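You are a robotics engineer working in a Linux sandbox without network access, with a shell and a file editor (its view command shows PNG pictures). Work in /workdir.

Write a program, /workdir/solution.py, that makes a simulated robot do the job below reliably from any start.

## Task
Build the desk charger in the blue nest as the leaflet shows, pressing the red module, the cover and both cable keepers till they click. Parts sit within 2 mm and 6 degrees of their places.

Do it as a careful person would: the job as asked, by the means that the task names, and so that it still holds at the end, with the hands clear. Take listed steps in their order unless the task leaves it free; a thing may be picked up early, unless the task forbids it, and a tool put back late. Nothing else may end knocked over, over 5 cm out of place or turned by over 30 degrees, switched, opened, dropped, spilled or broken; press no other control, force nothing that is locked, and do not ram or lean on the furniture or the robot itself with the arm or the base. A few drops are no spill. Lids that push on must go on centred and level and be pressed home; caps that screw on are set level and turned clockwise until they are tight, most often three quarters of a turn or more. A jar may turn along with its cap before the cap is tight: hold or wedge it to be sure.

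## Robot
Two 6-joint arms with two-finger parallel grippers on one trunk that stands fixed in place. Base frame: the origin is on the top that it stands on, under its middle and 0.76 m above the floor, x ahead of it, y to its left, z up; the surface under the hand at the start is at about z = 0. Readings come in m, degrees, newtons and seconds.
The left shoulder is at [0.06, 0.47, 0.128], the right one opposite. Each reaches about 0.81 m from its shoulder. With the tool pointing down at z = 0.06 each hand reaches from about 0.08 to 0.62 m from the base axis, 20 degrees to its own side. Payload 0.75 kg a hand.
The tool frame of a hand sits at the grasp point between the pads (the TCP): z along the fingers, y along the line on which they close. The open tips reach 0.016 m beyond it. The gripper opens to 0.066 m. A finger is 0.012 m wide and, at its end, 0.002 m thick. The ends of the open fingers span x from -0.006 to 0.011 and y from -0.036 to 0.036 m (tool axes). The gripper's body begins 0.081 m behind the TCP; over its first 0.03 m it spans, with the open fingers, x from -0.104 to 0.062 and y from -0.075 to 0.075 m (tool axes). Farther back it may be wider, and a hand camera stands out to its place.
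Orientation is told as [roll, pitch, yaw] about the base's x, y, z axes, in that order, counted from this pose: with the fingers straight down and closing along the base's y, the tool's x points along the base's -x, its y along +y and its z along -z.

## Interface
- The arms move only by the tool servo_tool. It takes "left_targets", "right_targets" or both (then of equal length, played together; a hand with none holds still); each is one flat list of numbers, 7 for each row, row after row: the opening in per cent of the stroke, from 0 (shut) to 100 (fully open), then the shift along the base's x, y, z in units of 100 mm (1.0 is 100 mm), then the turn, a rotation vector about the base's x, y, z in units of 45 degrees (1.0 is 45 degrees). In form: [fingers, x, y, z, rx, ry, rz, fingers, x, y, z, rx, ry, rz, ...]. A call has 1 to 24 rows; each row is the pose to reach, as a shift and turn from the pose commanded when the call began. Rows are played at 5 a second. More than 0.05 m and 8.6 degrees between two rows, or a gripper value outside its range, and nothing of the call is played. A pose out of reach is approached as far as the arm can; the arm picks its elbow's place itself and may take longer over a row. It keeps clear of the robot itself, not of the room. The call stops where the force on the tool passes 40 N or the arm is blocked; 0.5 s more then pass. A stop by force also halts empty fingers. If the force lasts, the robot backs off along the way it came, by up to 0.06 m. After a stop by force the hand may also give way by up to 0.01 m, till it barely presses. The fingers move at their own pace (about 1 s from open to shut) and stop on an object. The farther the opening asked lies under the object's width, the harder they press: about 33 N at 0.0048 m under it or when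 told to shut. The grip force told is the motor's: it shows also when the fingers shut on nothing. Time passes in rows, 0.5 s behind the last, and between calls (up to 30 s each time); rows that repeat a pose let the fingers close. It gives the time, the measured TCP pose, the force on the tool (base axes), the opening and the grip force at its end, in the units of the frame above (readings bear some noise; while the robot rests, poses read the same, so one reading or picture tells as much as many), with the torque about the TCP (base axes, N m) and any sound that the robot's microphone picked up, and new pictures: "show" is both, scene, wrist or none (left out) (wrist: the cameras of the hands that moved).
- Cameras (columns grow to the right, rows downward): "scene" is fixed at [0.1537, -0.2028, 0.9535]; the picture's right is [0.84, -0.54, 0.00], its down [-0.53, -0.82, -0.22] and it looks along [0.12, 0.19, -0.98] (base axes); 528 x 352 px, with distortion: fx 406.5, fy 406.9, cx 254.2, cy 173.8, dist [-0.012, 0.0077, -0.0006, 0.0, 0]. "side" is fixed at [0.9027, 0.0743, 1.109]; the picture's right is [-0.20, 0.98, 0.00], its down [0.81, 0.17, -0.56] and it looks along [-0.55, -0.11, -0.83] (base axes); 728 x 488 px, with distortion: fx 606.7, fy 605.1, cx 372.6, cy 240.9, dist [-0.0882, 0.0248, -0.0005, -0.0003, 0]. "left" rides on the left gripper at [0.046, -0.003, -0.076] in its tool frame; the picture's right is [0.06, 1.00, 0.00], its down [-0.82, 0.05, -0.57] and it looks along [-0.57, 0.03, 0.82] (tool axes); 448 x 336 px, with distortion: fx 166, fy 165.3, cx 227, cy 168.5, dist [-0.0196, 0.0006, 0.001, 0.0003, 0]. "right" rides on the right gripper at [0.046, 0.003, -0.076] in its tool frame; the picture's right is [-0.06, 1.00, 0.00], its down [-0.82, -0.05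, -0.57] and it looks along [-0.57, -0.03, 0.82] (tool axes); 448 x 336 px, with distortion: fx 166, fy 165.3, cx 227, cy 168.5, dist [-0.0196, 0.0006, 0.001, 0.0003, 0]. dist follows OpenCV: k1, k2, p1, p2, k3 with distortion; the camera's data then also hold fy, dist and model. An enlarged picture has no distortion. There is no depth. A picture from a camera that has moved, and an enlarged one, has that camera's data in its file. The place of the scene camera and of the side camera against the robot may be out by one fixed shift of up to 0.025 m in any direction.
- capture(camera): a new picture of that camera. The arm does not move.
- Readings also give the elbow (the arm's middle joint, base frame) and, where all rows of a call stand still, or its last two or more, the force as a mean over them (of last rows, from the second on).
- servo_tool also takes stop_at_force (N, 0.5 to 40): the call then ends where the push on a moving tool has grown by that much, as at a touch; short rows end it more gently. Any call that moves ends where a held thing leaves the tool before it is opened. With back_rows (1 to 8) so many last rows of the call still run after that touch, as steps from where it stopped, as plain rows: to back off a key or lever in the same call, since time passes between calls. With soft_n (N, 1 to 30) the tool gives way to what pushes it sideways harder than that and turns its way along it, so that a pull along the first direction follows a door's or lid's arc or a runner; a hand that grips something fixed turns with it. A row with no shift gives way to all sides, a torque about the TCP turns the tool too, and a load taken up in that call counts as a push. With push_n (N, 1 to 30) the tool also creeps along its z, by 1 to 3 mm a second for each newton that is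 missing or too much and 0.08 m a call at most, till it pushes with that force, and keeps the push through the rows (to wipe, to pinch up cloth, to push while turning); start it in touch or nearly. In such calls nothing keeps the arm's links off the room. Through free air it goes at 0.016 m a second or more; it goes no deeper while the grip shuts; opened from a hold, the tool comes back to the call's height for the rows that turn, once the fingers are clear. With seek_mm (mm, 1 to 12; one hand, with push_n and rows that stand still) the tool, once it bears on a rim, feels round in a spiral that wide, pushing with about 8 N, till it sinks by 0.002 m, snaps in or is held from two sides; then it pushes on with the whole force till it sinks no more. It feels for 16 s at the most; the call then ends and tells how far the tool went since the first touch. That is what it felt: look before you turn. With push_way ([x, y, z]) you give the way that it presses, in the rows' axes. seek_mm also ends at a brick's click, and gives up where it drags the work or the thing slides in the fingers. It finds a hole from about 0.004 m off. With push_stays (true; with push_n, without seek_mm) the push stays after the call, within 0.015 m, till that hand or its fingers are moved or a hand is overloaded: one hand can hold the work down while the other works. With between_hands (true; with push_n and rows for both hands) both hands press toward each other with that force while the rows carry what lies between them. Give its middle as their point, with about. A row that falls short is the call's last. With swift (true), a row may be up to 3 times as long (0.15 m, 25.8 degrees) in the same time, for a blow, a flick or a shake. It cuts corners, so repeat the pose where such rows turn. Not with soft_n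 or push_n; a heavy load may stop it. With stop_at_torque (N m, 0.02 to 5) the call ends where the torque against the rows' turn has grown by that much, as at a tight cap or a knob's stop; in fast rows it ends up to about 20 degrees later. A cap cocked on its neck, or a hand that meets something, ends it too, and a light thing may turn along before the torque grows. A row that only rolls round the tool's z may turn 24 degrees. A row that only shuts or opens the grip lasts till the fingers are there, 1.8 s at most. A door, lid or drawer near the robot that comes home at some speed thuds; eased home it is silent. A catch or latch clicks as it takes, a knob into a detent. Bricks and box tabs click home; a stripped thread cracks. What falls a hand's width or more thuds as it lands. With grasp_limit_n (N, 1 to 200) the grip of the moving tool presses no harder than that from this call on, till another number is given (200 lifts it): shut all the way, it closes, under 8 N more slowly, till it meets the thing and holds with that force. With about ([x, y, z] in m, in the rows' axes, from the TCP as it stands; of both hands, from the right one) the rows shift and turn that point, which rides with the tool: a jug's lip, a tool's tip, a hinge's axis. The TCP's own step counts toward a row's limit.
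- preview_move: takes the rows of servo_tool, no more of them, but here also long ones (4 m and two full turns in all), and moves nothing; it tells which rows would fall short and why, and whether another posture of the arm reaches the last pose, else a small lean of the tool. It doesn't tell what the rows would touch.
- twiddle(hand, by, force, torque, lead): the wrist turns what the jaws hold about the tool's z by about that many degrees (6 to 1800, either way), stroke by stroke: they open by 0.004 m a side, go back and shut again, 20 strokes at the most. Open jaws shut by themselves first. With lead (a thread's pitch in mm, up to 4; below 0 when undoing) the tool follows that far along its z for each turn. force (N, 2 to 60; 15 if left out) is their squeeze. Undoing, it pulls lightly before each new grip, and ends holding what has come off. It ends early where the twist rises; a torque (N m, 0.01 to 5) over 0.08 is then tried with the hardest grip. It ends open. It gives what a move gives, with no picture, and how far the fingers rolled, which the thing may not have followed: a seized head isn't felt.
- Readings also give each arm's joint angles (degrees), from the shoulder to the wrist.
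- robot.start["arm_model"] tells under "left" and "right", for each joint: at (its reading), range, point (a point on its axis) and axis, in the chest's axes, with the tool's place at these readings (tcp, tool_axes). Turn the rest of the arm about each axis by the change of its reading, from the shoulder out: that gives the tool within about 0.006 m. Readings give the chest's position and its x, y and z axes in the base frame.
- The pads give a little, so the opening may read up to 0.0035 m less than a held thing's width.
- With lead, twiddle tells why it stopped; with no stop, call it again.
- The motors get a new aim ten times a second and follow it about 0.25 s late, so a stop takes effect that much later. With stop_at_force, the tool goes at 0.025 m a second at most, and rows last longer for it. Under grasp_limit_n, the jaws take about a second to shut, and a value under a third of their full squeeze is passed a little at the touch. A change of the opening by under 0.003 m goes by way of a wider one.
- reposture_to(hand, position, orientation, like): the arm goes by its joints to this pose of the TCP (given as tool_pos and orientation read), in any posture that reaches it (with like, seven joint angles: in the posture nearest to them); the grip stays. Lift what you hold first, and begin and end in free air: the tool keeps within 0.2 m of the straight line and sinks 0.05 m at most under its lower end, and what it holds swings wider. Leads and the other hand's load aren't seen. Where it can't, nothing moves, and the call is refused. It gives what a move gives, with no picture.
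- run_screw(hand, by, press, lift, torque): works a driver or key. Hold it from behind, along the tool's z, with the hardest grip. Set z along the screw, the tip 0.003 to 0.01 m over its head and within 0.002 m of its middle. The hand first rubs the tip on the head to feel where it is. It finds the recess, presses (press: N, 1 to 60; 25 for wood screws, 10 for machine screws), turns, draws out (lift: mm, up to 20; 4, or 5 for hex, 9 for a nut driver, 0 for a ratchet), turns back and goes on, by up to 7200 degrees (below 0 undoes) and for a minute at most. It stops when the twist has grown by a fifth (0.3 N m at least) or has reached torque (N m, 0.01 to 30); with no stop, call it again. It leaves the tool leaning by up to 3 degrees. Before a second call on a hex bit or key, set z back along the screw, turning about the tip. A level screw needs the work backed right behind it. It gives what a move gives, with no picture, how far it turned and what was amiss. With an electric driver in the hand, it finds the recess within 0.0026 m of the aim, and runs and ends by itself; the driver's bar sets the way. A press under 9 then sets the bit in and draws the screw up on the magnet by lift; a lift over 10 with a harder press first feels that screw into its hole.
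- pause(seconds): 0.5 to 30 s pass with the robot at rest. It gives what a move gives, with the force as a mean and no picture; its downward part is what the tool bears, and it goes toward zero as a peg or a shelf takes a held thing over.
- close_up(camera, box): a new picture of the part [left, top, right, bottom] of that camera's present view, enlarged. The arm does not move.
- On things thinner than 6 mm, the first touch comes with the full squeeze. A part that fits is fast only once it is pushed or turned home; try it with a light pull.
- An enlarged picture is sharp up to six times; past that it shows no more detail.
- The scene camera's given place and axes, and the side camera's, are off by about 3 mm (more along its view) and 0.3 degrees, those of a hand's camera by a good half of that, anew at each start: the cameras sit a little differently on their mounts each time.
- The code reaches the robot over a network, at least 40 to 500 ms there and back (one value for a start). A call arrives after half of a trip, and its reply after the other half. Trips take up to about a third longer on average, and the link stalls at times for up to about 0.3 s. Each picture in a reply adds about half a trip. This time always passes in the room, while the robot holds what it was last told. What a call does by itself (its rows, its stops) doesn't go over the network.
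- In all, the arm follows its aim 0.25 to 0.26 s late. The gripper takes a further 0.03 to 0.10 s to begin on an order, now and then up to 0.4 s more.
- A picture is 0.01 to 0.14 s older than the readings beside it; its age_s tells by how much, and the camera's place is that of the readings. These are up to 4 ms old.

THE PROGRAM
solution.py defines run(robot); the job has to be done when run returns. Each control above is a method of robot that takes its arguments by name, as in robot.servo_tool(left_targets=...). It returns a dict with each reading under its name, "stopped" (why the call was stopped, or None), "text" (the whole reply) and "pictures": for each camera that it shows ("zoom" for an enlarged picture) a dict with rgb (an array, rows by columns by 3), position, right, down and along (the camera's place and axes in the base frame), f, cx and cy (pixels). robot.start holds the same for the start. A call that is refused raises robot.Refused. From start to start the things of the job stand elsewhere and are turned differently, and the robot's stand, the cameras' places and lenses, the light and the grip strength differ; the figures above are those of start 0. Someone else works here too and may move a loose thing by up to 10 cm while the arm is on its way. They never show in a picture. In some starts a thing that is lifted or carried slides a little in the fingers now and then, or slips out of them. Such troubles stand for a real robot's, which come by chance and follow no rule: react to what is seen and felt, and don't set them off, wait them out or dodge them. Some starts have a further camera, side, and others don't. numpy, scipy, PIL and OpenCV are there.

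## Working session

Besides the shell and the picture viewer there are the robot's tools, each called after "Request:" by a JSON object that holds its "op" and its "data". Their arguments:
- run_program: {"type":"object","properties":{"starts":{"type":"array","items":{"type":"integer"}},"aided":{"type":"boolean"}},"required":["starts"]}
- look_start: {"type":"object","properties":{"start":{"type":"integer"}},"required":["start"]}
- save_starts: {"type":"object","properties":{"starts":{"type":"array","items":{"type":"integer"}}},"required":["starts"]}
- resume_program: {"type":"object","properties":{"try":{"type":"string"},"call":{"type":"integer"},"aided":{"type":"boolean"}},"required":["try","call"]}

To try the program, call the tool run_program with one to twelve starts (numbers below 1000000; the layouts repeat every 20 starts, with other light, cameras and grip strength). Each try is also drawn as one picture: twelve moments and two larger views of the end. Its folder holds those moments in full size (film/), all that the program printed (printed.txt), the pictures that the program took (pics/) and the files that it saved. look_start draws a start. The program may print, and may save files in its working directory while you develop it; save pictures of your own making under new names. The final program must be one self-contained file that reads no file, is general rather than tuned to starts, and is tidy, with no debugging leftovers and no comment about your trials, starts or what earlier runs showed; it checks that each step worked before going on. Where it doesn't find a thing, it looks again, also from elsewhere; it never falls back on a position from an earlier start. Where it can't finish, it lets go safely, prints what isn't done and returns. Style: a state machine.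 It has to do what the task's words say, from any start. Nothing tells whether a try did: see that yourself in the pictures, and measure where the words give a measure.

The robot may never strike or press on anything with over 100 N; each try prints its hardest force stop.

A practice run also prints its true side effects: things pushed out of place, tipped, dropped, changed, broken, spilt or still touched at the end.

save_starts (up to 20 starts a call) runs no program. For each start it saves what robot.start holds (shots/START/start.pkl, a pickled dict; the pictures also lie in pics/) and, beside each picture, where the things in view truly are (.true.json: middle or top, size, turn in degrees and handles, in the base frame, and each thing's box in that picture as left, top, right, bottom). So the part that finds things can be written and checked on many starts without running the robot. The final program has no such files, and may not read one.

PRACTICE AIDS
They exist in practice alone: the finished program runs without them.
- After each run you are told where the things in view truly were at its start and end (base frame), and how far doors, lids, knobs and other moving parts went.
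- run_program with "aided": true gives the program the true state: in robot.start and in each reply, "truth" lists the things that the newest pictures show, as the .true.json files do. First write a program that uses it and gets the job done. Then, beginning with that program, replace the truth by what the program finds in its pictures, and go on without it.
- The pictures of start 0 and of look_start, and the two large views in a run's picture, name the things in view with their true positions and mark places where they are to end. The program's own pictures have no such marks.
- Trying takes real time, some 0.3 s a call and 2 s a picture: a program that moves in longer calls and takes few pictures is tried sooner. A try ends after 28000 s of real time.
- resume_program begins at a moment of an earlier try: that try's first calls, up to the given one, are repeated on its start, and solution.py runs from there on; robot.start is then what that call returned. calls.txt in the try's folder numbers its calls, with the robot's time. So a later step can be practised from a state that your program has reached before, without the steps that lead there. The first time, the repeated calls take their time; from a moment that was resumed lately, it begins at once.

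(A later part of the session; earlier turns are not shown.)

```bash
cd /workdir; cat src/a_geom.py src/b_model.py
```

```text
"""Builds the desk charger in the blue nest.

Lengths are in mm and angles in degrees unless said otherwise; a pose is a 4x4 matrix.
"""
import itertools

import cv2
import numpy as np
from scipy.spatial import ConvexHull
from scipy.spatial.transform import Rotation

cv2.setNumThreads(1)

# ---------------------------------------------------------------- poses

X, Y, Z = np.eye(3)
DOWN = np.diag([-1.0, 1.0, -1.0])


def unit(v):
    return v / (np.linalg.norm(v, axis=-1, keepdims=True) + 1e-12)


def rot(vector):
    return Rotation.from_rotvec(vector, degrees=True).as_matrix()


def rotvec(R):
    return Rotation.from_matrix(R).as_rotvec(degrees=True)


def angle(R):
    return float(np.degrees(np.arccos(np.clip((np.trace(R[:3, :3]) - 1) / 2, -1, 1))))


def pose(R=np.eye(3), p=(0, 0, 0)):
    T = np.eye(4)
    T[:3, :3], T[:3, 3] = R, p
    return T


def shift(x, y, z):
    return pose(p=(x, y, z))


def turn(axis, degrees):
    return pose(rot(np.asarray(axis, float) * degrees))


def inv(T):
    return pose(T[:3, :3].T, -T[:3, :3].T @ T[:3, 3])


def apply(T, points):
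    return np.asarray(points, float) @ T[:3, :3].T + T[:3, 3]


def nudged(T, step):
    """T shifted by step[:3] and turned about its origin by step[3:], in the outer frame's axes."""
    return pose(rot(step[3:]) @ T[:3, :3], T[:3, 3] + step[:3])


def gap(A, B):
    """The step that nudges B onto A."""
    return np.r_[A[:3, 3] - B[:3, 3], rotvec(A[:3, :3] @ B[:3, :3].T)]


def aligning(a, b):
    """The least rotation that takes direction a to direction b."""
    axis = np.cross(a, b)
    return rot(unit(axis) * np.degrees(np.arctan2(np.linalg.norm(axis), a @ b)))


def yaw_of(T):
    return float(np.degrees(np.arctan2(T[1, 0], T[0, 0])))


def tilt_of(T):
    return float(np.degrees(np.arccos(np.clip(T[2, 2], -1, 1))))


# ---------------------------------------------------------------- solid models

class Solid:
    """A convex body. Without a colour it is a cut; with paint it only colours what is there."""

    def __init__(self, points, colour, fillet=0.0, paint=False):
        self.points, self.colour, self.fillet, self.paint = np.array(points, float), colour, fillet, paint

    def prepare(self):
        hull = ConvexHull(self.points)
        _, first, face = np.unique(np.round(hull.equations, 3) + 0.0, axis=0, return_index=True, return_inverse=True)
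        self.planes, face = hull.equations[first], face.ravel()
        self.low, self.high = self.points.min(0), self.points.max(0)
        self.triangles = [(corners, face[i]) for i, corners in enumerate(hull.simplices)]
        self.edges = [(*np.delete(corners, k), face[i], face[j])
                      for i, corners in enumerate(hull.simplices)
                      for k, j in enumerate(hull.neighbors[i]) if face[i] < face[j]]

    def holds(self, points):
        near = np.flatnonzero(((points >= self.low - 1e-6) & (points <= self.high + 1e-6)).all(1))
        return near[(points[near] @ self.planes[:, :3].T + self.planes[:, 3] <= 1e-6).all(1)]


def outline(u, v, radius=0.0, steps=4):
    """The corners of a rectangle with rounded corners; a number for u or v is a half width."""
    (u0, u1), (v0, v1) = [(-s, s) if np.isscalar(s) else sorted(s) for s in (u, v)]
    if not radius:
        return np.array([(u1, v1), (u0, v1), (u0, v0), (u1, v0)])
    centres = [(u1 - radius, v1 - radius), (u0 + radius, v1 - radius), (u0 + radius, v0 + radius), (u1 - radius, v0 + radius)]
    return np.array([np.add(c, radius * np.array([np.cos(a), np.sin(a)]))
                     for k, c in enumerate(centres) for a in np.pi / 2 * (k + np.linspace(0, 1, steps + 1))])


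def circle(u, v, radius, steps=20):
    a = np.linspace(0, 2 * np.pi, steps, endpoint=False)
    return np.c_[u + radius * np.cos(a), v + radius * np.sin(a)]


def loft(layers, colour, axis=2, **options):
    """The solid through (outline, height) layers stacked along an axis."""
    return Solid(np.vstack([np.insert(shape, axis, height, axis=1) for shape, height in layers]), colour, **options)


def box(x, y, z, colour, radius=0.0, **options):
    return loft([(outline(x, y, radius), h) for h in ((-z, z) if np.isscalar(z) else z)], colour, **options)


def lathe(x, y, profile, colour, steps=20, **options):
    return loft([(circle(x, y, r, steps), h) for r, h in profile], colour, **options)


class Model:
    """Solids laid over one another in order, with samples of the edges and faces that result."""

    RING = np.radians(np.arange(2.5, 360, 5))

    def __init__(self, solids, spacing, cell):
        self.solids, self.cell = solids, cell
        for solid in solids:
            solid.prepare()
        self.colours = sorted({s.colour for s in solids if s.colour})
        corners = np.vstack([s.points for s in solids if s.colour and not s.paint])
        self.hull = corners[ConvexHull(corners).vertices]
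        self.low, self.high = corners.min(0), corners.max(0)
        self.size = float(np.linalg.norm(self.high - self.low))
        self.middle = (self.low + self.high) / 2
        self.sample_edges(spacing)
        self.sample_faces(spacing * 1.5)
        self.fill_grid()

    def material(self, points):
        """The index of each point's colour, or -1 in the air."""
        found = np.full(len(points), -1, np.int8)
        for solid in self.solids:
            inside = solid.holds(points)
            if solid.paint:
                inside = inside[found[inside] >= 0]
            found[inside] = self.colours.index(solid.colour) if solid.colour else -1
        return found

    def sample_edges(self, spacing):
        rows = []
        for s, solid in enumerate(self.solids):
            for a, b, f, g in solid.edges:
                length = np.linalg.norm(solid.points[a] - solid.points[b])
                count = max(1, round(length / spacing))
                if length > 0.15:
                    rows += [(*(solid.points[a] * (1 - t) + solid.points[b] * t), *(solid.points[b] - solid.points[a]) / length,
                              *solid.planes[f, :3], *solid.planes[g, :3], length / count, solid.fillet, s, a, b, t)
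                             for t in (np.arange(count) + 0.5) / count]
        rows = np.array(rows)
        point, along, u = rows[:, 0:3], rows[:, 3:6], rows[:, 6:9]
        v = np.cross(along, u)

        def around(a):
            return np.cos(a)[..., None] * u[:, None] + np.sin(a)[..., None] * v[:, None]

        ring = self.material((point[:, None] + 0.12 * around(self.RING[None])).reshape(-1, 3)).reshape(len(rows), -1)
        air = ring < 0
        begins, ends = air & ~np.roll(air, 1, 1), air & ~np.roll(air, -1, 1)
        first, last, each = begins.argmax(1), ends.argmax(1), np.arange(len(rows))
        sides = np.c_[ring[each, first - 1], ring[each, (last + 1) % len(self.RING)]]
        bend = air.sum(1) * 5 - 180
        normals = around(np.c_[self.RING[first] + np.radians(87.5), self.RING[last] - np.radians(87.5)])
        crease = (np.abs(bend) > 33) | (sides[:, 0] != sides[:, 1])
        keep = (begins.sum(1) == 1) & (crease | (bend > 7))
        _, once = np.unique(np.round(point[keep] / 0.1), axis=0, return_index=True)
        keep = np.flatnonzero(keep)[np.sort(once)]
        self.point, self.along, self.normals = point[keep], along[keep], normals[keep]
        self.crease, self.convex, self.sides = crease[keep], bend[keep] > 7, sides[keep]
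        self.length = rows[keep, 12]
        self.fillet = rows[keep, 13] * (bend[keep] > 33)
        self.origin = rows[keep, 14:]

    def sample_faces(self, spacing):
        points, normals, faces = [], [], []
        for s, solid in enumerate(self.solids):
            for corners, face in solid.triangles if not solid.paint else ():
                a, b, c = solid.points[corners]
                k = np.arange(int(np.linalg.norm(np.cross(b - a, c - a)) / 2 / spacing ** 2 + 0.7))
                uv = (0.5 + np.outer(k + 1, (0.7548776662, 0.5698402910))) % 1
                uv[uv.sum(1) > 1] = 1 - uv[uv.sum(1) > 1]
                points.append(a + uv @ [b - a, c - a])
                normals.append(np.tile(solid.planes[face, :3] * (1 if solid.colour else -1), (len(k), 1)))
                faces.append(np.full(len(k), s * 1000 + face))
        points, normals, faces = np.vstack(points), np.vstack(normals), np.concatenate(faces)
        inner = self.material(points - 0.05 * normals)
        keep = (inner >= 0) & (self.material(points + 0.05 * normals) < 0)
        self.skin, self.skin_normal, self.skin_colour = points[keep], normals[keep], inner[keep]

    def fill_grid(self):
        shape = np.ceil((self.high - self.low) / self.cell).astype(int) + 2
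        self.corner = self.low - self.cell
        self.grid = np.zeros(shape, bool)
        for solid in self.solids:
            if solid.paint:
                continue
            low = np.clip(((solid.low - self.corner) / self.cell).astype(int), 0, shape - 1)
            high = np.clip(((solid.high - self.corner) / self.cell).astype(int) + 1, 1, shape)
            cells = np.stack(np.mgrid[low[0]:high[0], low[1]:high[1], low[2]:high[2]], -1).reshape(-1, 3)
            for chunk in np.array_split(cells, len(cells) // 50000 + 1):
                self.grid[tuple(chunk[solid.holds(self.corner + (chunk + 0.5) * self.cell)].T)] = bool(solid.colour)

    def filled(self, points):
        cells = ((points - self.corner) / self.cell).astype(np.int32)
        np.clip(cells, 0, np.array(self.grid.shape) - 1, out=cells)
        return self.grid[cells[..., 0], cells[..., 1], cells[..., 2]]

    def hides(self, points, eye):
        """Whether the model lies between each point and the eye, both in the model's frame."""
        ray = unit(eye - points) + 1e-9
        a, b = (self.low - points) / ray, (self.high - points) / ray
        enter = np.maximum(np.minimum(a, b).max(1), 1.5 * self.cell)
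        leave = np.minimum(np.maximum(a, b).min(1), np.linalg.norm(eye - points, axis=1))
        hit = np.zeros(len(points), bool)
        through = np.flatnonzero(leave > enter)
        if len(through):
            span = (leave - enter)[through]
            steps = np.linspace(0, 1, int(np.clip(span.max() / (2 * self.cell), 4, 60)), dtype=np.float32)
            reach = (enter[through, None] + span[:, None] * steps).astype(np.float32)
            path = points[through, None].astype(np.float32) + reach[..., None] * ray[through, None].astype(np.float32)
            hit[through] = self.filled(path).any(1)
        return hit

    def edges_seen(self, eye):
        """The indices of the edge samples that show from the eye, their places, and which are outlines."""
        ray = unit(eye - self.point)
        facing = np.einsum('nkj,nj->nk', self.normals, ray)
        rim = self.convex & ((facing > 0).sum(1) == 1)
        seen = np.flatnonzero(rim | (self.crease & (facing > 0).all(1)))
        normals, ray, rim = self.normals[seen], ray[seen], rim[seen]
        middle = unit(normals.sum(1))
        grazing = unit(np.cross(self.along[seen], ray))
        grazing *= np.sign((grazing * middle).sum(1))[:, None]
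        outward = np.where(rim[:, None], grazing, middle)
        depth = 1 / np.maximum((middle * normals[:, 0]).sum(1), 0.3)
        points = self.point[seen] + self.fillet[seen, None] * (outward - middle * depth[:, None])
        clear = ~self.hides(self.point[seen] + self.cell * outward, eye)
        return seen[clear], points[clear], rim[clear], outward[clear]

    def faces_seen(self, eye):
        seen = np.flatnonzero((self.skin_normal * unit(eye - self.skin)).sum(1) > 0.2)
        return seen[~self.hides(self.skin[seen] + self.cell * self.skin_normal[seen], eye)]
```

```bash
cd /workdir; cat src/d_fit.py
```

```text
# ---------------------------------------------------------------- pictures and pose fitting

def camera_pose(picture):
    u, _, vt = np.linalg.svd(np.c_[picture['right'], picture['down'], picture['along']])
    return pose(u @ vt, np.array(picture['position']) * 1000)


class View:
    """An undistorted picture, the pose of its camera, and the things that may stand in the way."""

    def __init__(self, picture, camera, blockers=()):
        self.rgb = cv2.GaussianBlur(picture['rgb'].astype(np.float32), (0, 0), 0.8)
        self.f, self.centre = picture['f'], np.array([picture['cx'], picture['cy']])
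        self.shape = np.array(self.rgb.shape[1::-1])
        self.camera, self.blockers = camera, list(blockers)
        self.dx = cv2.Scharr(self.rgb, cv2.CV_32F, 1, 0, scale=1 / 32)
        self.dy = cv2.Scharr(self.rgb, cv2.CV_32F, 0, 1, scale=1 / 32)

    def project(self, points):
        local = apply(inv(self.camera), points)
        depth = np.maximum(local[..., 2:], 1.0)
        return local[..., :2] / depth * self.f + self.centre, depth[..., 0]

    def ray(self, pixels):
        pixels = np.asarray(pixels, float)
        return unit(np.insert((pixels - self.centre) / self.f, 2, 1.0, axis=-1) @ self.camera[:3, :3].T)

    def on_level(self, pixels, height):
        ray = self.ray(pixels)
        return self.camera[:3, 3] + ray * ((height - self.camera[2, 3]) / np.minimum(ray[..., 2:], -0.05))

    def inside(self, pixels, margin=3):
        return ((pixels > margin) & (pixels < self.shape - 1 - margin)).all(-1)

    def free(self, points):
        """Which points lie in the picture and behind none of the blockers."""
        free = self.inside(self.project(points)[0])
        for model, T in self.blockers:
            back = inv(T)
            free[free] = ~model.hides(apply(back, points[free]), apply(back, self.camera[:3, 3]))
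        return free

    def sample(self, image, pixels):
        flat = pixels.reshape(-1, pixels.shape[-2], 2).astype(np.float32)
        values = cv2.remap(image, flat, None, cv2.INTER_LINEAR, borderMode=cv2.BORDER_REPLICATE)
        return values.reshape(*pixels.shape[:-1], -1)


class Contour:
    """The edges of a model that show in one view."""

    def __init__(self, view, model, T, most=500):
        self.view, self.model = view, model
        index, points, rim, outward = model.edges_seen(apply(inv(T), view.camera[:3, 3]))
        keep = np.flatnonzero(view.free(apply(T, points + 0.5 * outward)))
        self.share = len(keep) / max(len(points), 1)
        keep = keep[np.linspace(0, len(keep) - 1, min(most, len(keep))).astype(int)]
        self.index, self.points, self.rim, self.outward = index[keep], points[keep], rim[keep], outward[keep]

    def lay(self, T):
        """Projects the edges; slope tells how far each one moves across itself for a step of the pose."""
        view, world = self.view, apply(T, self.points)
        self.pixels, depth = view.project(world)
        along = view.project(world + 0.1 * self.model.along[self.index] @ T[:3, :3].T)[0] - self.pixels
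        self.scale = view.f / depth
        self.weight = np.minimum(np.linalg.norm(along, axis=1) * 10 / self.scale, 1) * self.model.length[self.index]
        self.weight /= max(self.weight.mean(), 1e-9)
        self.across = unit(along) @ [[0, 1], [-1, 0]]
        out = view.project(world + 0.1 * self.outward @ T[:3, :3].T)[0] - self.pixels
        self.across *= np.where((out * self.across).sum(1) < 0, -1, 1)[:, None]
        local = np.c_[self.across, -(self.across * (self.pixels - view.centre)).sum(1) / view.f] * self.scale[:, None]
        push = local @ view.camera[:3, :3].T
        self.slope = np.c_[push, np.radians(np.cross(world - T[:3, 3], push))]

    def search(self, reach):
        """Finds the picture's edges on short lines across the model's."""
        steps = np.arange(-reach, reach + 1.0)
        lines = self.pixels[:, None] + self.across[:, None] * steps[:, None]
        dx, dy = self.view.sample(self.view.dx, lines), self.view.sample(self.view.dy, lines)
        a, b = self.across[:, None, :1].astype(np.float32), self.across[:, None, 1:].astype(np.float32)
        across, along = ((dx * a + dy * b) ** 2).sum(2), ((dy * a - dx * b) ** 2).sum(2)
        size = np.sqrt(across)
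        low, mid, high = size[:, :-2], size[:, 1:-1], size[:, 2:]
        peak = (mid > low) & (mid >= high)
        self.offset = steps[1:-1] + peak * 0.5 * (high - low) / np.maximum(2 * mid - low - high, 1e-6)
        sharp = (across / (across + along + 1e-6))[:, 1:-1] ** 6
        self.strength = peak * sharp * mid ** 2 / (mid ** 2 + 3.5 ** 2)
        self.pull = self.strength * np.sqrt(np.minimum(mid, 40) / 10 + 0.2)

    def residual(self, moved, width):
        miss = self.offset - moved[:, None]
        vote = self.pull * np.exp(-0.5 * (miss / width) ** 2)
        total = vote.sum(1)
        return (vote * miss).sum(1) / (total + 1e-9), self.weight * total / (total + 0.25)

    def support(self, width=1.2):
        return (self.strength * np.exp(-0.5 * (self.offset / width) ** 2)).max(1)


def fit(model, T, views, widths=(5, 3, 1.6, 1.0), prior=None, most=500):
    """Moves a pose till the model's edges lie on the pictures'.

    widths: how far off, in pixels, an edge may be in each round.
    prior: a pose and the 6x6 information that holds the result near it.
    Returns the pose, the share of edges found, and the information in the pictures.
    """
    info, contours = np.zeros((6, 6)), []
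    for width in widths:
        contours = [c for c in (Contour(view, model, T, most) for view in views) if len(c.index) > 5]
        if not contours:
            return T, 0.0, info
        for c in contours:
            c.lay(T)
            c.search(int(3 * width) + 2)
        step = np.zeros(6)
        for _ in range(5):
            info, force = np.zeros((6, 6)), np.zeros(6)
            for c in contours:
                miss, weight = c.residual(c.slope @ step, width)
                weight = weight * min(1.0, 60 / len(miss)) / (0.5 * width) ** 2
                info += (c.slope.T * weight) @ c.slope
                force += c.slope.T @ (weight * miss)
            stiffness = info + 0.02 * np.eye(6)
            if prior is not None:
                stiffness, force = stiffness + prior[1], force + prior[1] @ (gap(prior[0], T) - step)
            step += np.linalg.solve(stiffness, force)
        T = nudged(T, step)
    for c in contours:
        c.lay(T)
        c.search(4)
    found = sum(c.support() @ c.weight for c in contours) / sum(c.weight.sum() for c in contours)
    return T, float(found), info


class Matcher:
    """Slides a model's edges over a shrunken picture."""

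    BINS = 12

    def __init__(self, view, zoom, slack=1.0):
        self.view, self.zoom = view, min(zoom, 1.0)
        small = cv2.resize(view.rgb, None, fx=self.zoom, fy=self.zoom, interpolation=cv2.INTER_AREA)
        small = cv2.GaussianBlur(small, (0, 0), 0.6)
        dx, dy = cv2.Scharr(small, cv2.CV_32F, 1, 0, scale=1 / 32), cv2.Scharr(small, cv2.CV_32F, 0, 1, scale=1 / 32)
        xx, xy, yy = (dx * dx).sum(2), (dx * dy).sum(2), (dy * dy).sum(2)
        size = np.sqrt(xx + yy)
        size *= size > 0.6 * cv2.dilate(size, np.ones((3, 3)))
        strength, heading = size ** 2 / (size ** 2 + 6.0 ** 2), np.arctan2(2 * xy, xx - yy)
        self.pad = max(small.shape[:2]) // 2
        self.maps = []
        for k in range(self.BINS):
            match = strength * (0.5 + 0.5 * np.cos(heading - 2 * np.pi * k / self.BINS)) ** 8
            match = cv2.GaussianBlur(cv2.dilate(match, np.ones((3, 3))), (0, 0), 0.8 * slack)
            match -= 0.6 * cv2.blur(match, (15, 15))
            self.maps.append(cv2.copyMakeBorder(match, *[self.pad] * 4, cv2.BORDER_CONSTANT, value=0.1))

    def scores(self, model, T, reach):
        """The score for each shift of up to reach pixels, and the first shift of that table."""
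        view = self.view
        index, points, _, _ = model.edges_seen(apply(inv(T), view.camera[:3, 3]))
        world = apply(T, points)
        pixels = view.project(world)[0]
        along = view.project(world + model.along[index] @ T[:3, :3].T * model.length[index, None])[0] - pixels
        run = np.cumsum(np.linalg.norm(along, axis=1))
        pick = np.searchsorted(run, (np.arange(90) + 0.5) / 90 * run[-1])
        bins = np.round((np.arctan2(along[pick, 1], along[pick, 0]) / np.pi + 0.5) * self.BINS).astype(int) % self.BINS
        spots = np.round((pixels[pick] + 0.5) * self.zoom - 0.5).astype(int) + self.pad
        reach = int(reach * self.zoom)
        first = np.maximum(-reach, -spots.min(0))
        count = np.minimum(reach + 1, np.array(self.maps[0].shape[::-1]) - spots.max(0)) - first
        if (count < 1).any():
            return np.zeros((1, 1)), np.zeros(2)
        total = np.zeros(count[::-1], np.float32)
        for k, (u, v) in zip(bins, spots + first):
            total += self.maps[k][v:v + count[1], u:u + count[0]]
        return total / len(pick), first

    def best(self, model, T, reach):
        """The best score, and the pose moved there on its level."""
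        table, first = self.scores(model, T, reach)
        v, u = np.unravel_index(table.argmax(), table.shape)
        middle = apply(T, model.middle)
        moved = self.view.on_level(self.view.project(middle)[0] + (first + (u, v)) / self.zoom, middle[2])
        return float(table[v, u]), shift(*(moved - middle)) @ T
```

```bash
cd /workdir; cat dev/cad.py; cat dev/tune.py; cat dev/cal.py; cat /tmp/t6.py
```

```text
PAR={}; MK={}
def cad(name,spacing,cell,**P):
    def deco(f):
        PAR[name]=P; MK[name]=(f,spacing,cell); return f
    return deco
class NS:
    def __init__(s,d): s.__dict__.update(d)
def build(name,P=None):
    f,sp,ce=MK[name]; return Model(f(NS(P or PAR[name])),sp,ce)
@cad('nest',2.5,0.7,_bx=80,_by=45,_bz=12,x=68.79,y=39.48,r=4.14,top=20.54,px=58.58,py=31.38,pr=9.76,fl=20.1,ch=-0.09,chz=0.46)
def _(p): return [box(p._bx,p._by,(0,p._bz),'steel',fillet=0.4),box(p.x,p.y,(p._bz,p.top),'navy',p.r,fillet=0.4),
    box(p.px,p.py,(p.fl,p.top-p.chz),None,p.pr),loft([(outline(p.px,p.py,p.pr),p.top-p.chz),(outline(p.px+p.ch,p.py+p.ch,p.pr+p.ch),p.top)],None)]
def finger(s,p):
    return [loft([(outline((p._a0,p._b0),(s*p._u0,s*p.t0)),p._z0),(outline((p.a1,p.b1),(s*p.u1,s*p.t1)),-36)],'black')]
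@cad('fingerP',1.2,0.7,_a0=-2.2,_b0=7.9,_u0=0.1,t0=1.7,_z0=16,a1=-21.29,b1=17.93,u1=5.34,t1=24.6)
def _(p): return finger(1,p)
@cad('fingerM',1.2,0.7,_a0=-2.2,_b0=7.9,_u0=0.1,t0=1.64,_z0=16,a1=-21.39,b1=17.88,u1=5.42,t1=24.76)
def _(p): return finger(-1,p)
@cad('housing',2.0,0.6,_x=56,_y=29,_z=20,r=4.67,ix=53.16,iy=26.21,fl=6.66,n0=4.61,n1=21.45,m=11.04,l0=-38.95,l1=39.17,lz=6.54,ra=-35.14,rb=34.7,ry0=15.66,ry1=22.23,rz=5.98,pa=-31.27,pb=31.14,py=-18.25,pr=2.08,pz=9.71,pt=14.38,ptr=0.68)
def _(p): return [box(p._x,p._y,(0,p._z),'white',p.r,fillet=0.5),box(p.ix,p.iy,(p.lz,p._z),None,p.r-2.2),box((p.l0,p.l1),p.iy,(p.fl,p.lz),None),
    box((p.ix,p._x),(p.n0,p.n1),(p.lz,p._z),None),box((p.ix,p._x),(-p.n0,-p.n1),(p.lz,p._z),None),box((-p._x,-p.ix),p.m,(p.lz,p._z),None),
    box((p.ra,p.rb),(p.ry0,p.ry1),(p.fl,p.rz),'white'),box((p.ra,p.rb),(-p.ry0,-p.ry1),(p.fl,p.rz),'white')]+[lathe(x,p.py,[(p.pr,p.rz),(p.pr,p.pz),(p.ptr,p.pt)],'white',12) for x in (p.pa,p.pb)]
@cad('cover',2.0,0.6,_x=56,_y=29,_z=18,r=5.27,z0=6.39,h0=-27.17,h1=-8.06,hx=2.6,hy=5.21,lx=29.48,ly=0.85,ls=0.19,n0=4,n1=21.5,nz=10,m=10.68)
def _(p): return [box(p._x,p._y,(p.z0,p._z),'white',p.r,fillet=0.6),box(53.6,26.6,(p.z0,16),None,2.8),
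    box((53.6,56),(p.n0,p.n1),(p.z0,p.nz),None),box((53.6,56),(-p.n0,-p.n1),(p.z0,p.nz),None),box((-56,-53.6),p.m,(p.z0,p.nz),None)]+[
    box((x-p.hx,x+p.hx),p.hy,(16,18),None) for x in (p.h0,p.h1)]+[box((p.lx-p.ls,p.lx+p.ls),(p.ly-p.ls,p.ly+p.ls),(16,18),None)]
@cad('board',1.5,0.5,_x=36,_y=23,_t=1.6,r=2.12,hx0=-31.09,hx1=31.03,hy=-18.02,hs=2.4,cx=-0.99,cy=10.03,cs=1.44,gx=26.67,gy=0.02,gs=1.76,k0=-31.87,k1=-10.21,ky=5.38,kz=21.24,y0=-28.92,y1=-13.06,yy=10.93,yz=20.84,s0=9.52,s1=16.5,sy=11.95,sz=6.55,sw=1.36,sl=9.55,ax=-30.92,ay=18.04,bx=21.93,by=17.97,dx=31.07,dy=17.92,ar=3.74,az=12.79)
def _(p): return [box(p._x,p._y,(0,p._t),'green',p.r)]+[box((x-s,x+s),(y-s,y+s),(0,p._t),None) for x,y,s in ((p.hx0,p.hy,p.hs),(p.hx1,p.hy,p.hs),(p.cx,p.cy,p.cs),(p.cx,-p.cy,p.cs),(p.gx,p.gy,p.gs))]+[
    box((p.y0,p.y1),(s*p.ky,s*p.yy),(p._t,p.yz),'yellow',fillet=1) for s in (-1,1)]+[box((p.k0,p.k1),p.ky,(p._t,p.kz),'black'),box((p.s0,p.s1),p.sy,(p._t,p.sz),'black'),
    box(((p.s0+p.s1)/2-p.sw,(p.s0+p.s1)/2+p.sw),p.sl,(p._t,p.sz),None)]+[q for x,y in ((p.ax,p.ay),(p.bx,p.by),(p.dx,p.dy)) for q in (lathe(x,y,[(p.ar,p._t),(p.ar,p.az)],'black',16,fillet=0.5),lathe(x,y,[(p.ar-.8,p.az-.3),(p.ar-.8,p.az)],'metal',16,paint=True))]
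def block(c,p): return [box((p.x0,p.x1),p._y,(0,p._z),c,fillet=0.3),box((p.x1,p.x2),p.ny,(p._nz,p._z),c),box((p.x2,p.x3),p.fy,(p._fz,p._z),c,fillet=0.3)]+[
    box((p.g0,p.g1),(s*p.gy0,s*p.gy1),(p._z-.3,p._z),'gold',paint=True) for s in (-1,1)]
@cad('port',1.0,0.4,x0=-9,x1=3,x2=7.3,x3=8.8,_y=10.5,ny=8,fy=10.5,_z=21,_nz=0,_fz=0,g0=-8,g1=-4.7,gy0=3,gy1=5)
def _(p): return block('blue',p)
@cad('inlet',1.0,0.4,x0=-9,x1=3,x2=7.3,x3=8.8,_y=13,ny=10.5,fy=13,_z=21,_nz=0,_fz=0,g0=-8,g1=-4.7,gy0=3,gy1=5)
def _(p): return block('black',p)
@cad('cooler',1.2,0.3,_x=5,_y=15,z0=4,_z=26,sp=1.2,ft=1.4,py=9.6,pr=1.2,pz=2,pt=0.4)
def _(p): return [box(p.sp,p._y,(p.z0,p._z),'metal')]+[box((s*p.sp,s*p._x),(y-p.ft/2,y+p.ft/2),(p.z0,p._z),'metal') for s in (-1,1) for y in np.linspace(-1,1,7)*(p._y-p.ft/2)]+[
    lathe(0,y,[(p.pt,0),(p.pr,p.pz),(p.pr,p.z0)],'metal',10) for y in (-p.py,p.py)]
@cad('guide',1.0,0.4,_r=6,z0=4,z1=26,b0=0.8,b1=1.9,bz=3,t0=1,t1=2.5,tz=28,_z=32)
def _(p): return [lathe(0,0,[(p._r,p.z0),(p._r,p.z1)],'mint',24,fillet=0.4),lathe(0,0,[(p.b0,0),(p.b1,p.bz),(p.b1,p.z0)],'mint',12),lathe(0,0,[(p.t1,p.z1),(p.t1,p.tz),(p.t0,p._z)],'mint',12)]
@cad('module',1.0,0.3,_x=3,_y=13,_z=22,bz=18,px=0.9,py=12,z0=4.5,gx=0.8,gy=9,cx=2.4,cy=7.5,c0=5.5,c1=16.5)
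def _(p): return [box(p._x,p._y,(p.bz,p._z),'red',fillet=0.4),box(p.px,p.py,(p.z0,p.bz),'red'),box(p.gx,p.gy,(0,p.z0),'gold')]+[box((s*p.px,s*p.cx),p.cy,(p.c0,p.c1),'black') for s in (-1,1)]
@cad('keeper',1.0,0.4,_x=7,_y=13,_z=16,r=3.5,z0=3.5,fx=2,fy=5,sw=0.9,bz=12,br=2.2)
def _(p): return [box(p._x,p._y,(p.z0,p._z),'grey',p.r,fillet=0.3),box(p.fx,p.fy,(0,p.z0),'grey',fillet=0.4),box(7,p.sw,(p.bz,16),None),loft([(circle(0,p.bz,p.br,14),x) for x in (-7,7)],None,axis=0)]
import sys; sys.path.insert(0,'/workdir/dev')
from lab import *
exec(src('a','b','d'))
exec(open('/workdir/dev/cad.py').read())
def initial(m,v,Ts,reach=80,keep=6):
    T=Ts[0]; px=v.f*m.size/v.project(apply(T,m.middle))[1]
    M=Matcher(v,90/px)
    c=sorted([M.best(m,T,reach) for T in Ts],key=lambda x:-x[0])[:keep]
    r=[fit(m,T,[v],(9,6,4,2.5,1.6,1.0),prior=(T,np.diag([.01,.01,.02,.1,.1,.02]))) for s,T in c]
    return max(r,key=lambda x:x[1])
def around(T,m,dz=(-6,0,6),dy=(-4,0,4)): return [shift(0,0,z)@T@turn(Z,y) for z in dz for y in dy]
def tune(name,data,rounds=(3,2,1.4,1.0,1.0),damp=1.0):
    """data: list of [view,T]"""
    P=PAR[name]; keys=[k for k in P if k[0]!='_']; f=MK[name][0]
    for w in rounds:
        m=build(name)
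        def pts(Q):
            S=f(NS(Q)); o=m.origin; out=np.zeros((len(o),3))
            for s in range(len(S)):
                i=np.flatnonzero(o[:,0]==s); t=o[i,3:4]
                out[i]=S[s].points[o[i,1].astype(int)]*(1-t)+S[s].points[o[i,2].astype(int)]*t
            return out
        p0=pts(P); D=np.stack([(pts({**P,k:P[k]+0.01})-p0)/0.01 for k in keys],-1)
        H=np.eye(len(keys))*damp; g=np.zeros(len(keys)); ss=[]
        for d in data:
            v,T=d; T,s,_=fit(m,T,[v],(w*1.5,w),most=1500); d[1]=T; ss.append(s)
            c=Contour(v,m,T,1500); c.lay(T); c.search(int(3*w)+2); r,wt=c.residual(np.zeros(len(c.index)),w); wt=wt*min(1,200/len(r))
            A=c.slope; B=np.einsum('ni,nik->nk',A[:,:3]@T[:3,:3],D[c.index])
            AA=np.linalg.inv((A.T*wt)@A+1e-3*np.eye(6)); AB=(A.T*wt)@B
            H+=(B.T*wt)@B-AB.T@AA@AB; g+=B.T@(wt*r)-AB.T@AA@(A.T@(wt*r))
        st=np.linalg.solve(H,g)*1.3
        for k,x in zip(keys,st): P[k]=float(P[k]+x)
    sd=np.sqrt(np.diag(np.linalg.inv(H)))*2
    print(name,'support',np.round(ss,2)); print(','.join(f'{k}={v:.2f}' for k,v in P.items())); print('sd',' '.join(f'{k}:{s:.2f}' for k,s in zip(keys,sd)))
    return build(name)
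def tune(name,data,rounds=(3,2,1.4,1.0,1.0),damp=1.0,hold=None,skip=()):
    P=PAR[name]; keys=[k for k in P if k[0]!='_' and k not in skip]; f=MK[name][0]
    T0=[d[1].copy() for d in data]
    for w in rounds:
        m=build(name)
        def pts(Q):
            S=f(NS(Q)); o=m.origin; out=np.zeros((len(o),3))
            for s in range(len(S)):
                i=np.flatnonzero(o[:,0]==s); t=o[i,3:4]
                out[i]=S[s].points[o[i,1].astype(int)]*(1-t)+S[s].points[o[i,2].astype(int)]*t
            return out
        p0=pts(P); D=np.stack([(pts({**P,k:P[k]+0.01})-p0)/0.01 for k in keys],-1)
        H=np.eye(len(keys))*damp; g=np.zeros(len(keys)); ss=[]
        for d,Tp in zip(data,T0):
            v,T=d[:2]; h=d[2] if len(d)>2 else hold
            T,s,_=fit(m,T,[v],(w*1.5,w),most=1500,prior=None if h is None else (Tp,h)); d[1]=T; ss.append(s)
            c=Contour(v,m,T,1500)
            if len(c.index)<6: continue
            c.lay(T); c.search(int(3*w)+2); r,wt=c.residual(np.zeros(len(c.index)),w); wt=wt*min(1,200/len(r))
            A=c.slope; B=np.einsum('ni,nik->nk',A[:,:3]@T[:3,:3],D[c.index])
            hh=1e-3*np.eye(6) if h is None else h*(0.5*w)**2*3.3
            AA=np.linalg.inv((A.T*wt)@A+hh); AB=(A.T*wt)@B
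            H+=(B.T*wt)@B-AB.T@AA@AB; g+=B.T@(wt*r)-AB.T@AA@(A.T@(wt*r)+hh@gap(Tp,T)*(h is not None))
        st=np.linalg.solve(H,g)*1.3
        for k,x in zip(keys,st): P[k]=float(P[k]+x)
    sd=np.sqrt(np.diag(np.linalg.inv(H)))*2
    print(name,'support',np.round(ss,2)); print(','.join(f'{k}={v:.2f}' for k,v in P.items())); print('sd',' '.join(f'{k}:{s:.2f}' for k,s in zip(keys,sd)))
    return build(name)
def save(name):
    import re
    s=open('/workdir/dev/cad.py').read()
    s=re.sub(r"(@cad\('%s',[\d.]+,[\d.]+,).*\)"%name,lambda m:m.group(1)+','.join(f'{k}={round(v,2):g}' for k,v in PAR[name].items())+')',s)
    open('/workdir/dev/cad.py','w').write(s)
exec(open('/workdir/dev/base0.py').read())
exec(open('/workdir/dev/tune.py').read())
def mount(side):
    s=1 if side=='left' else -1
    r=unit(np.array([0.0595*s,0.9982,0])); a=unit(np.array([-0.5745,0.0343*s,0.8178])); r=unit(r-a*(a@r))
    return pose(np.c_[r,np.cross(a,r),a],[46.4,-2.8*s,-75.7])
CAL={0:([0.083,0.263,-0.371,-1.038,0.523,-2.541,2.121,-0.968,-1.725,-0.111,-0.012,0.012,0.037,0.046],[0.458,-0.699,0.087,0.37,-1.168,-2.19,0.57,-0.436,-1.714,-0.16,0.115,-0.001,0.483,-0.112]),
14:([1.201,1.011,-0.504,-4.77,0.777,0.313,-2.924,0.031,-1.733,-0.074,0.105,0,-0.044,-0.17],[0.282,0.6,-0.257,-0.628,0.143,-0.118,-2.391,-1.724,-2.334,0.071,0.284,0.008,-0.29,-0.26]),
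3:([-0.703,-0.795,0.247,2.358,0.104,-0.085,-0.885,-0.608,0.67,0.223,0.074,0.005,0.109,-0.015],[-0.333,-0.295,-0.004,0.589,0.235,-5.24,0.164,1.357,-1.331,0.059,0.193,-0.015,-0.027,0.348]),
8:([-0.507,-0.401,0.017,-0.032,1.508,-1.888,-1.223,0.459,1.412,-0.057,0.113,0.001,0.192,-0.121],[0.105,-0.502,0.221,0.27,-0.328,3.392,0.614,1.129,-1.793,-0.18,0.313,-0.003,0.025,-0.011])}
def cal(st,side): return np.array(CAL[st][side=='right'])
K=[0,1,3,4,5,6]
def true(st,side,T):
    q=ik(side,T[:3,3]/1000,T[:3,:3]); y=cal(st,side); qq=q.copy(); qq[K]+=y[:6]
    r1=L1*np.sin(np.radians(q[1])+A0); r2=L2*np.sin(np.radians(q[1]+q[3]))
    qq[1]+=y[12]*(r1+r2*0.7)/0.4; qq[3]+=y[13]*r2/0.3
    p,R=fk(side,qq); return pose(R,p*1000)
def st_of(e): return int(e['run'].split('start')[1])
def tmount(e): return nudged(mount(e['side']),cal(st_of(e),e['side'])[6:12])
def tcam(e): return true(st_of(e),e['side'],camera_pose(e['cam'])@inv(mount(e['side'])))@tmount(e)
NAMES={'nest':['assembly_nest'],'housing':['lower_housing'],'cover':['top_cover'],'board':['main_board'],'port':['blue_port','orange_port'],'inlet':['mains_inlet'],'cooler':['cooling'],'guide':['light_guide'],'module':['control_module'],'keeper':['cable_keeper']}
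def gather(name,runs='007*'):
    m=build(name); data=[]; P,M=build('fingerP'),build('fingerM')
    for e in logs(runs):
        if not any(e['name'].startswith(n) for n in NAMES[name]): continue
        C=tcam(e); tool=C@inv(tmount(e)); t=e['truth']
        v=View(pic_of(e),C,[(P,tool@shift(0,e['w']*500,0)),(M,tool@shift(0,-e['w']*500,0))]); v.e=e
        c=np.array(t['centre'])*1000; up=t.get('tilt',0)<45
        tl=t.get('tilt',0)
        Rs=[rot(rot(Z*a)@X*tl)@rot(Z*(t['yaw']+y)) for y in (0,) for a in (range(0,360,15) if tl>3 else [0])] if up else [rot(Z*y)@rot(a*90) for a in (X,Y,-Y) for y in range(0,360,10)]
        Ts=[pose(R,c-R@m.middle) for R in Rs]
        M_=Matcher(v,90/(v.f*m.size/v.project(c)[1]))
        cs=sorted([M_.best(m,T,35) for T in Ts],key=lambda x:-x[0])[:4]
        h=np.diag([.1,.1,.4,4,4,.1]) if tl<3 else np.diag([.1,.1,.4,.1,.1,.02])
        T,s,_=max([fit(m,T,[v],(9,6,4,2.5,1.6,1.0),prior=(T,h)) for _,T in cs],key=lambda x:x[1])
        data.append([v,T,h]); print(e['run'][9:],e['name'],tl,'%.2f'%s,(apply(T,m.middle)-c).round(1),round((yaw_of(T)-t['yaw'])%360),round(tilt_of(T),1),end=' | ')
    print()
    return data
exec(open('/workdir/dev/cal.py').read())
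name=sys.argv[1]
data=gather(name); m=build(name)
if len(sys.argv)>2:
    good=[d for d in data if fit(m,d[1],[d[0]],(2,1.5))[1]>float(sys.argv[2])]
    m=tune(name,good,(4,3,2,1.4,1.0,1.0),damp=3); save(name)
    print(np.array([apply(d[1],m.middle)-np.array(d[0].e['truth']['centre'])*1000 for d in good]).T.round(1))
sheet([draw(d[0],m,d[1]) for d in data[::max(1,len(data)//8)][:8]],4,'/workdir/pics/%s.png'%name)
```

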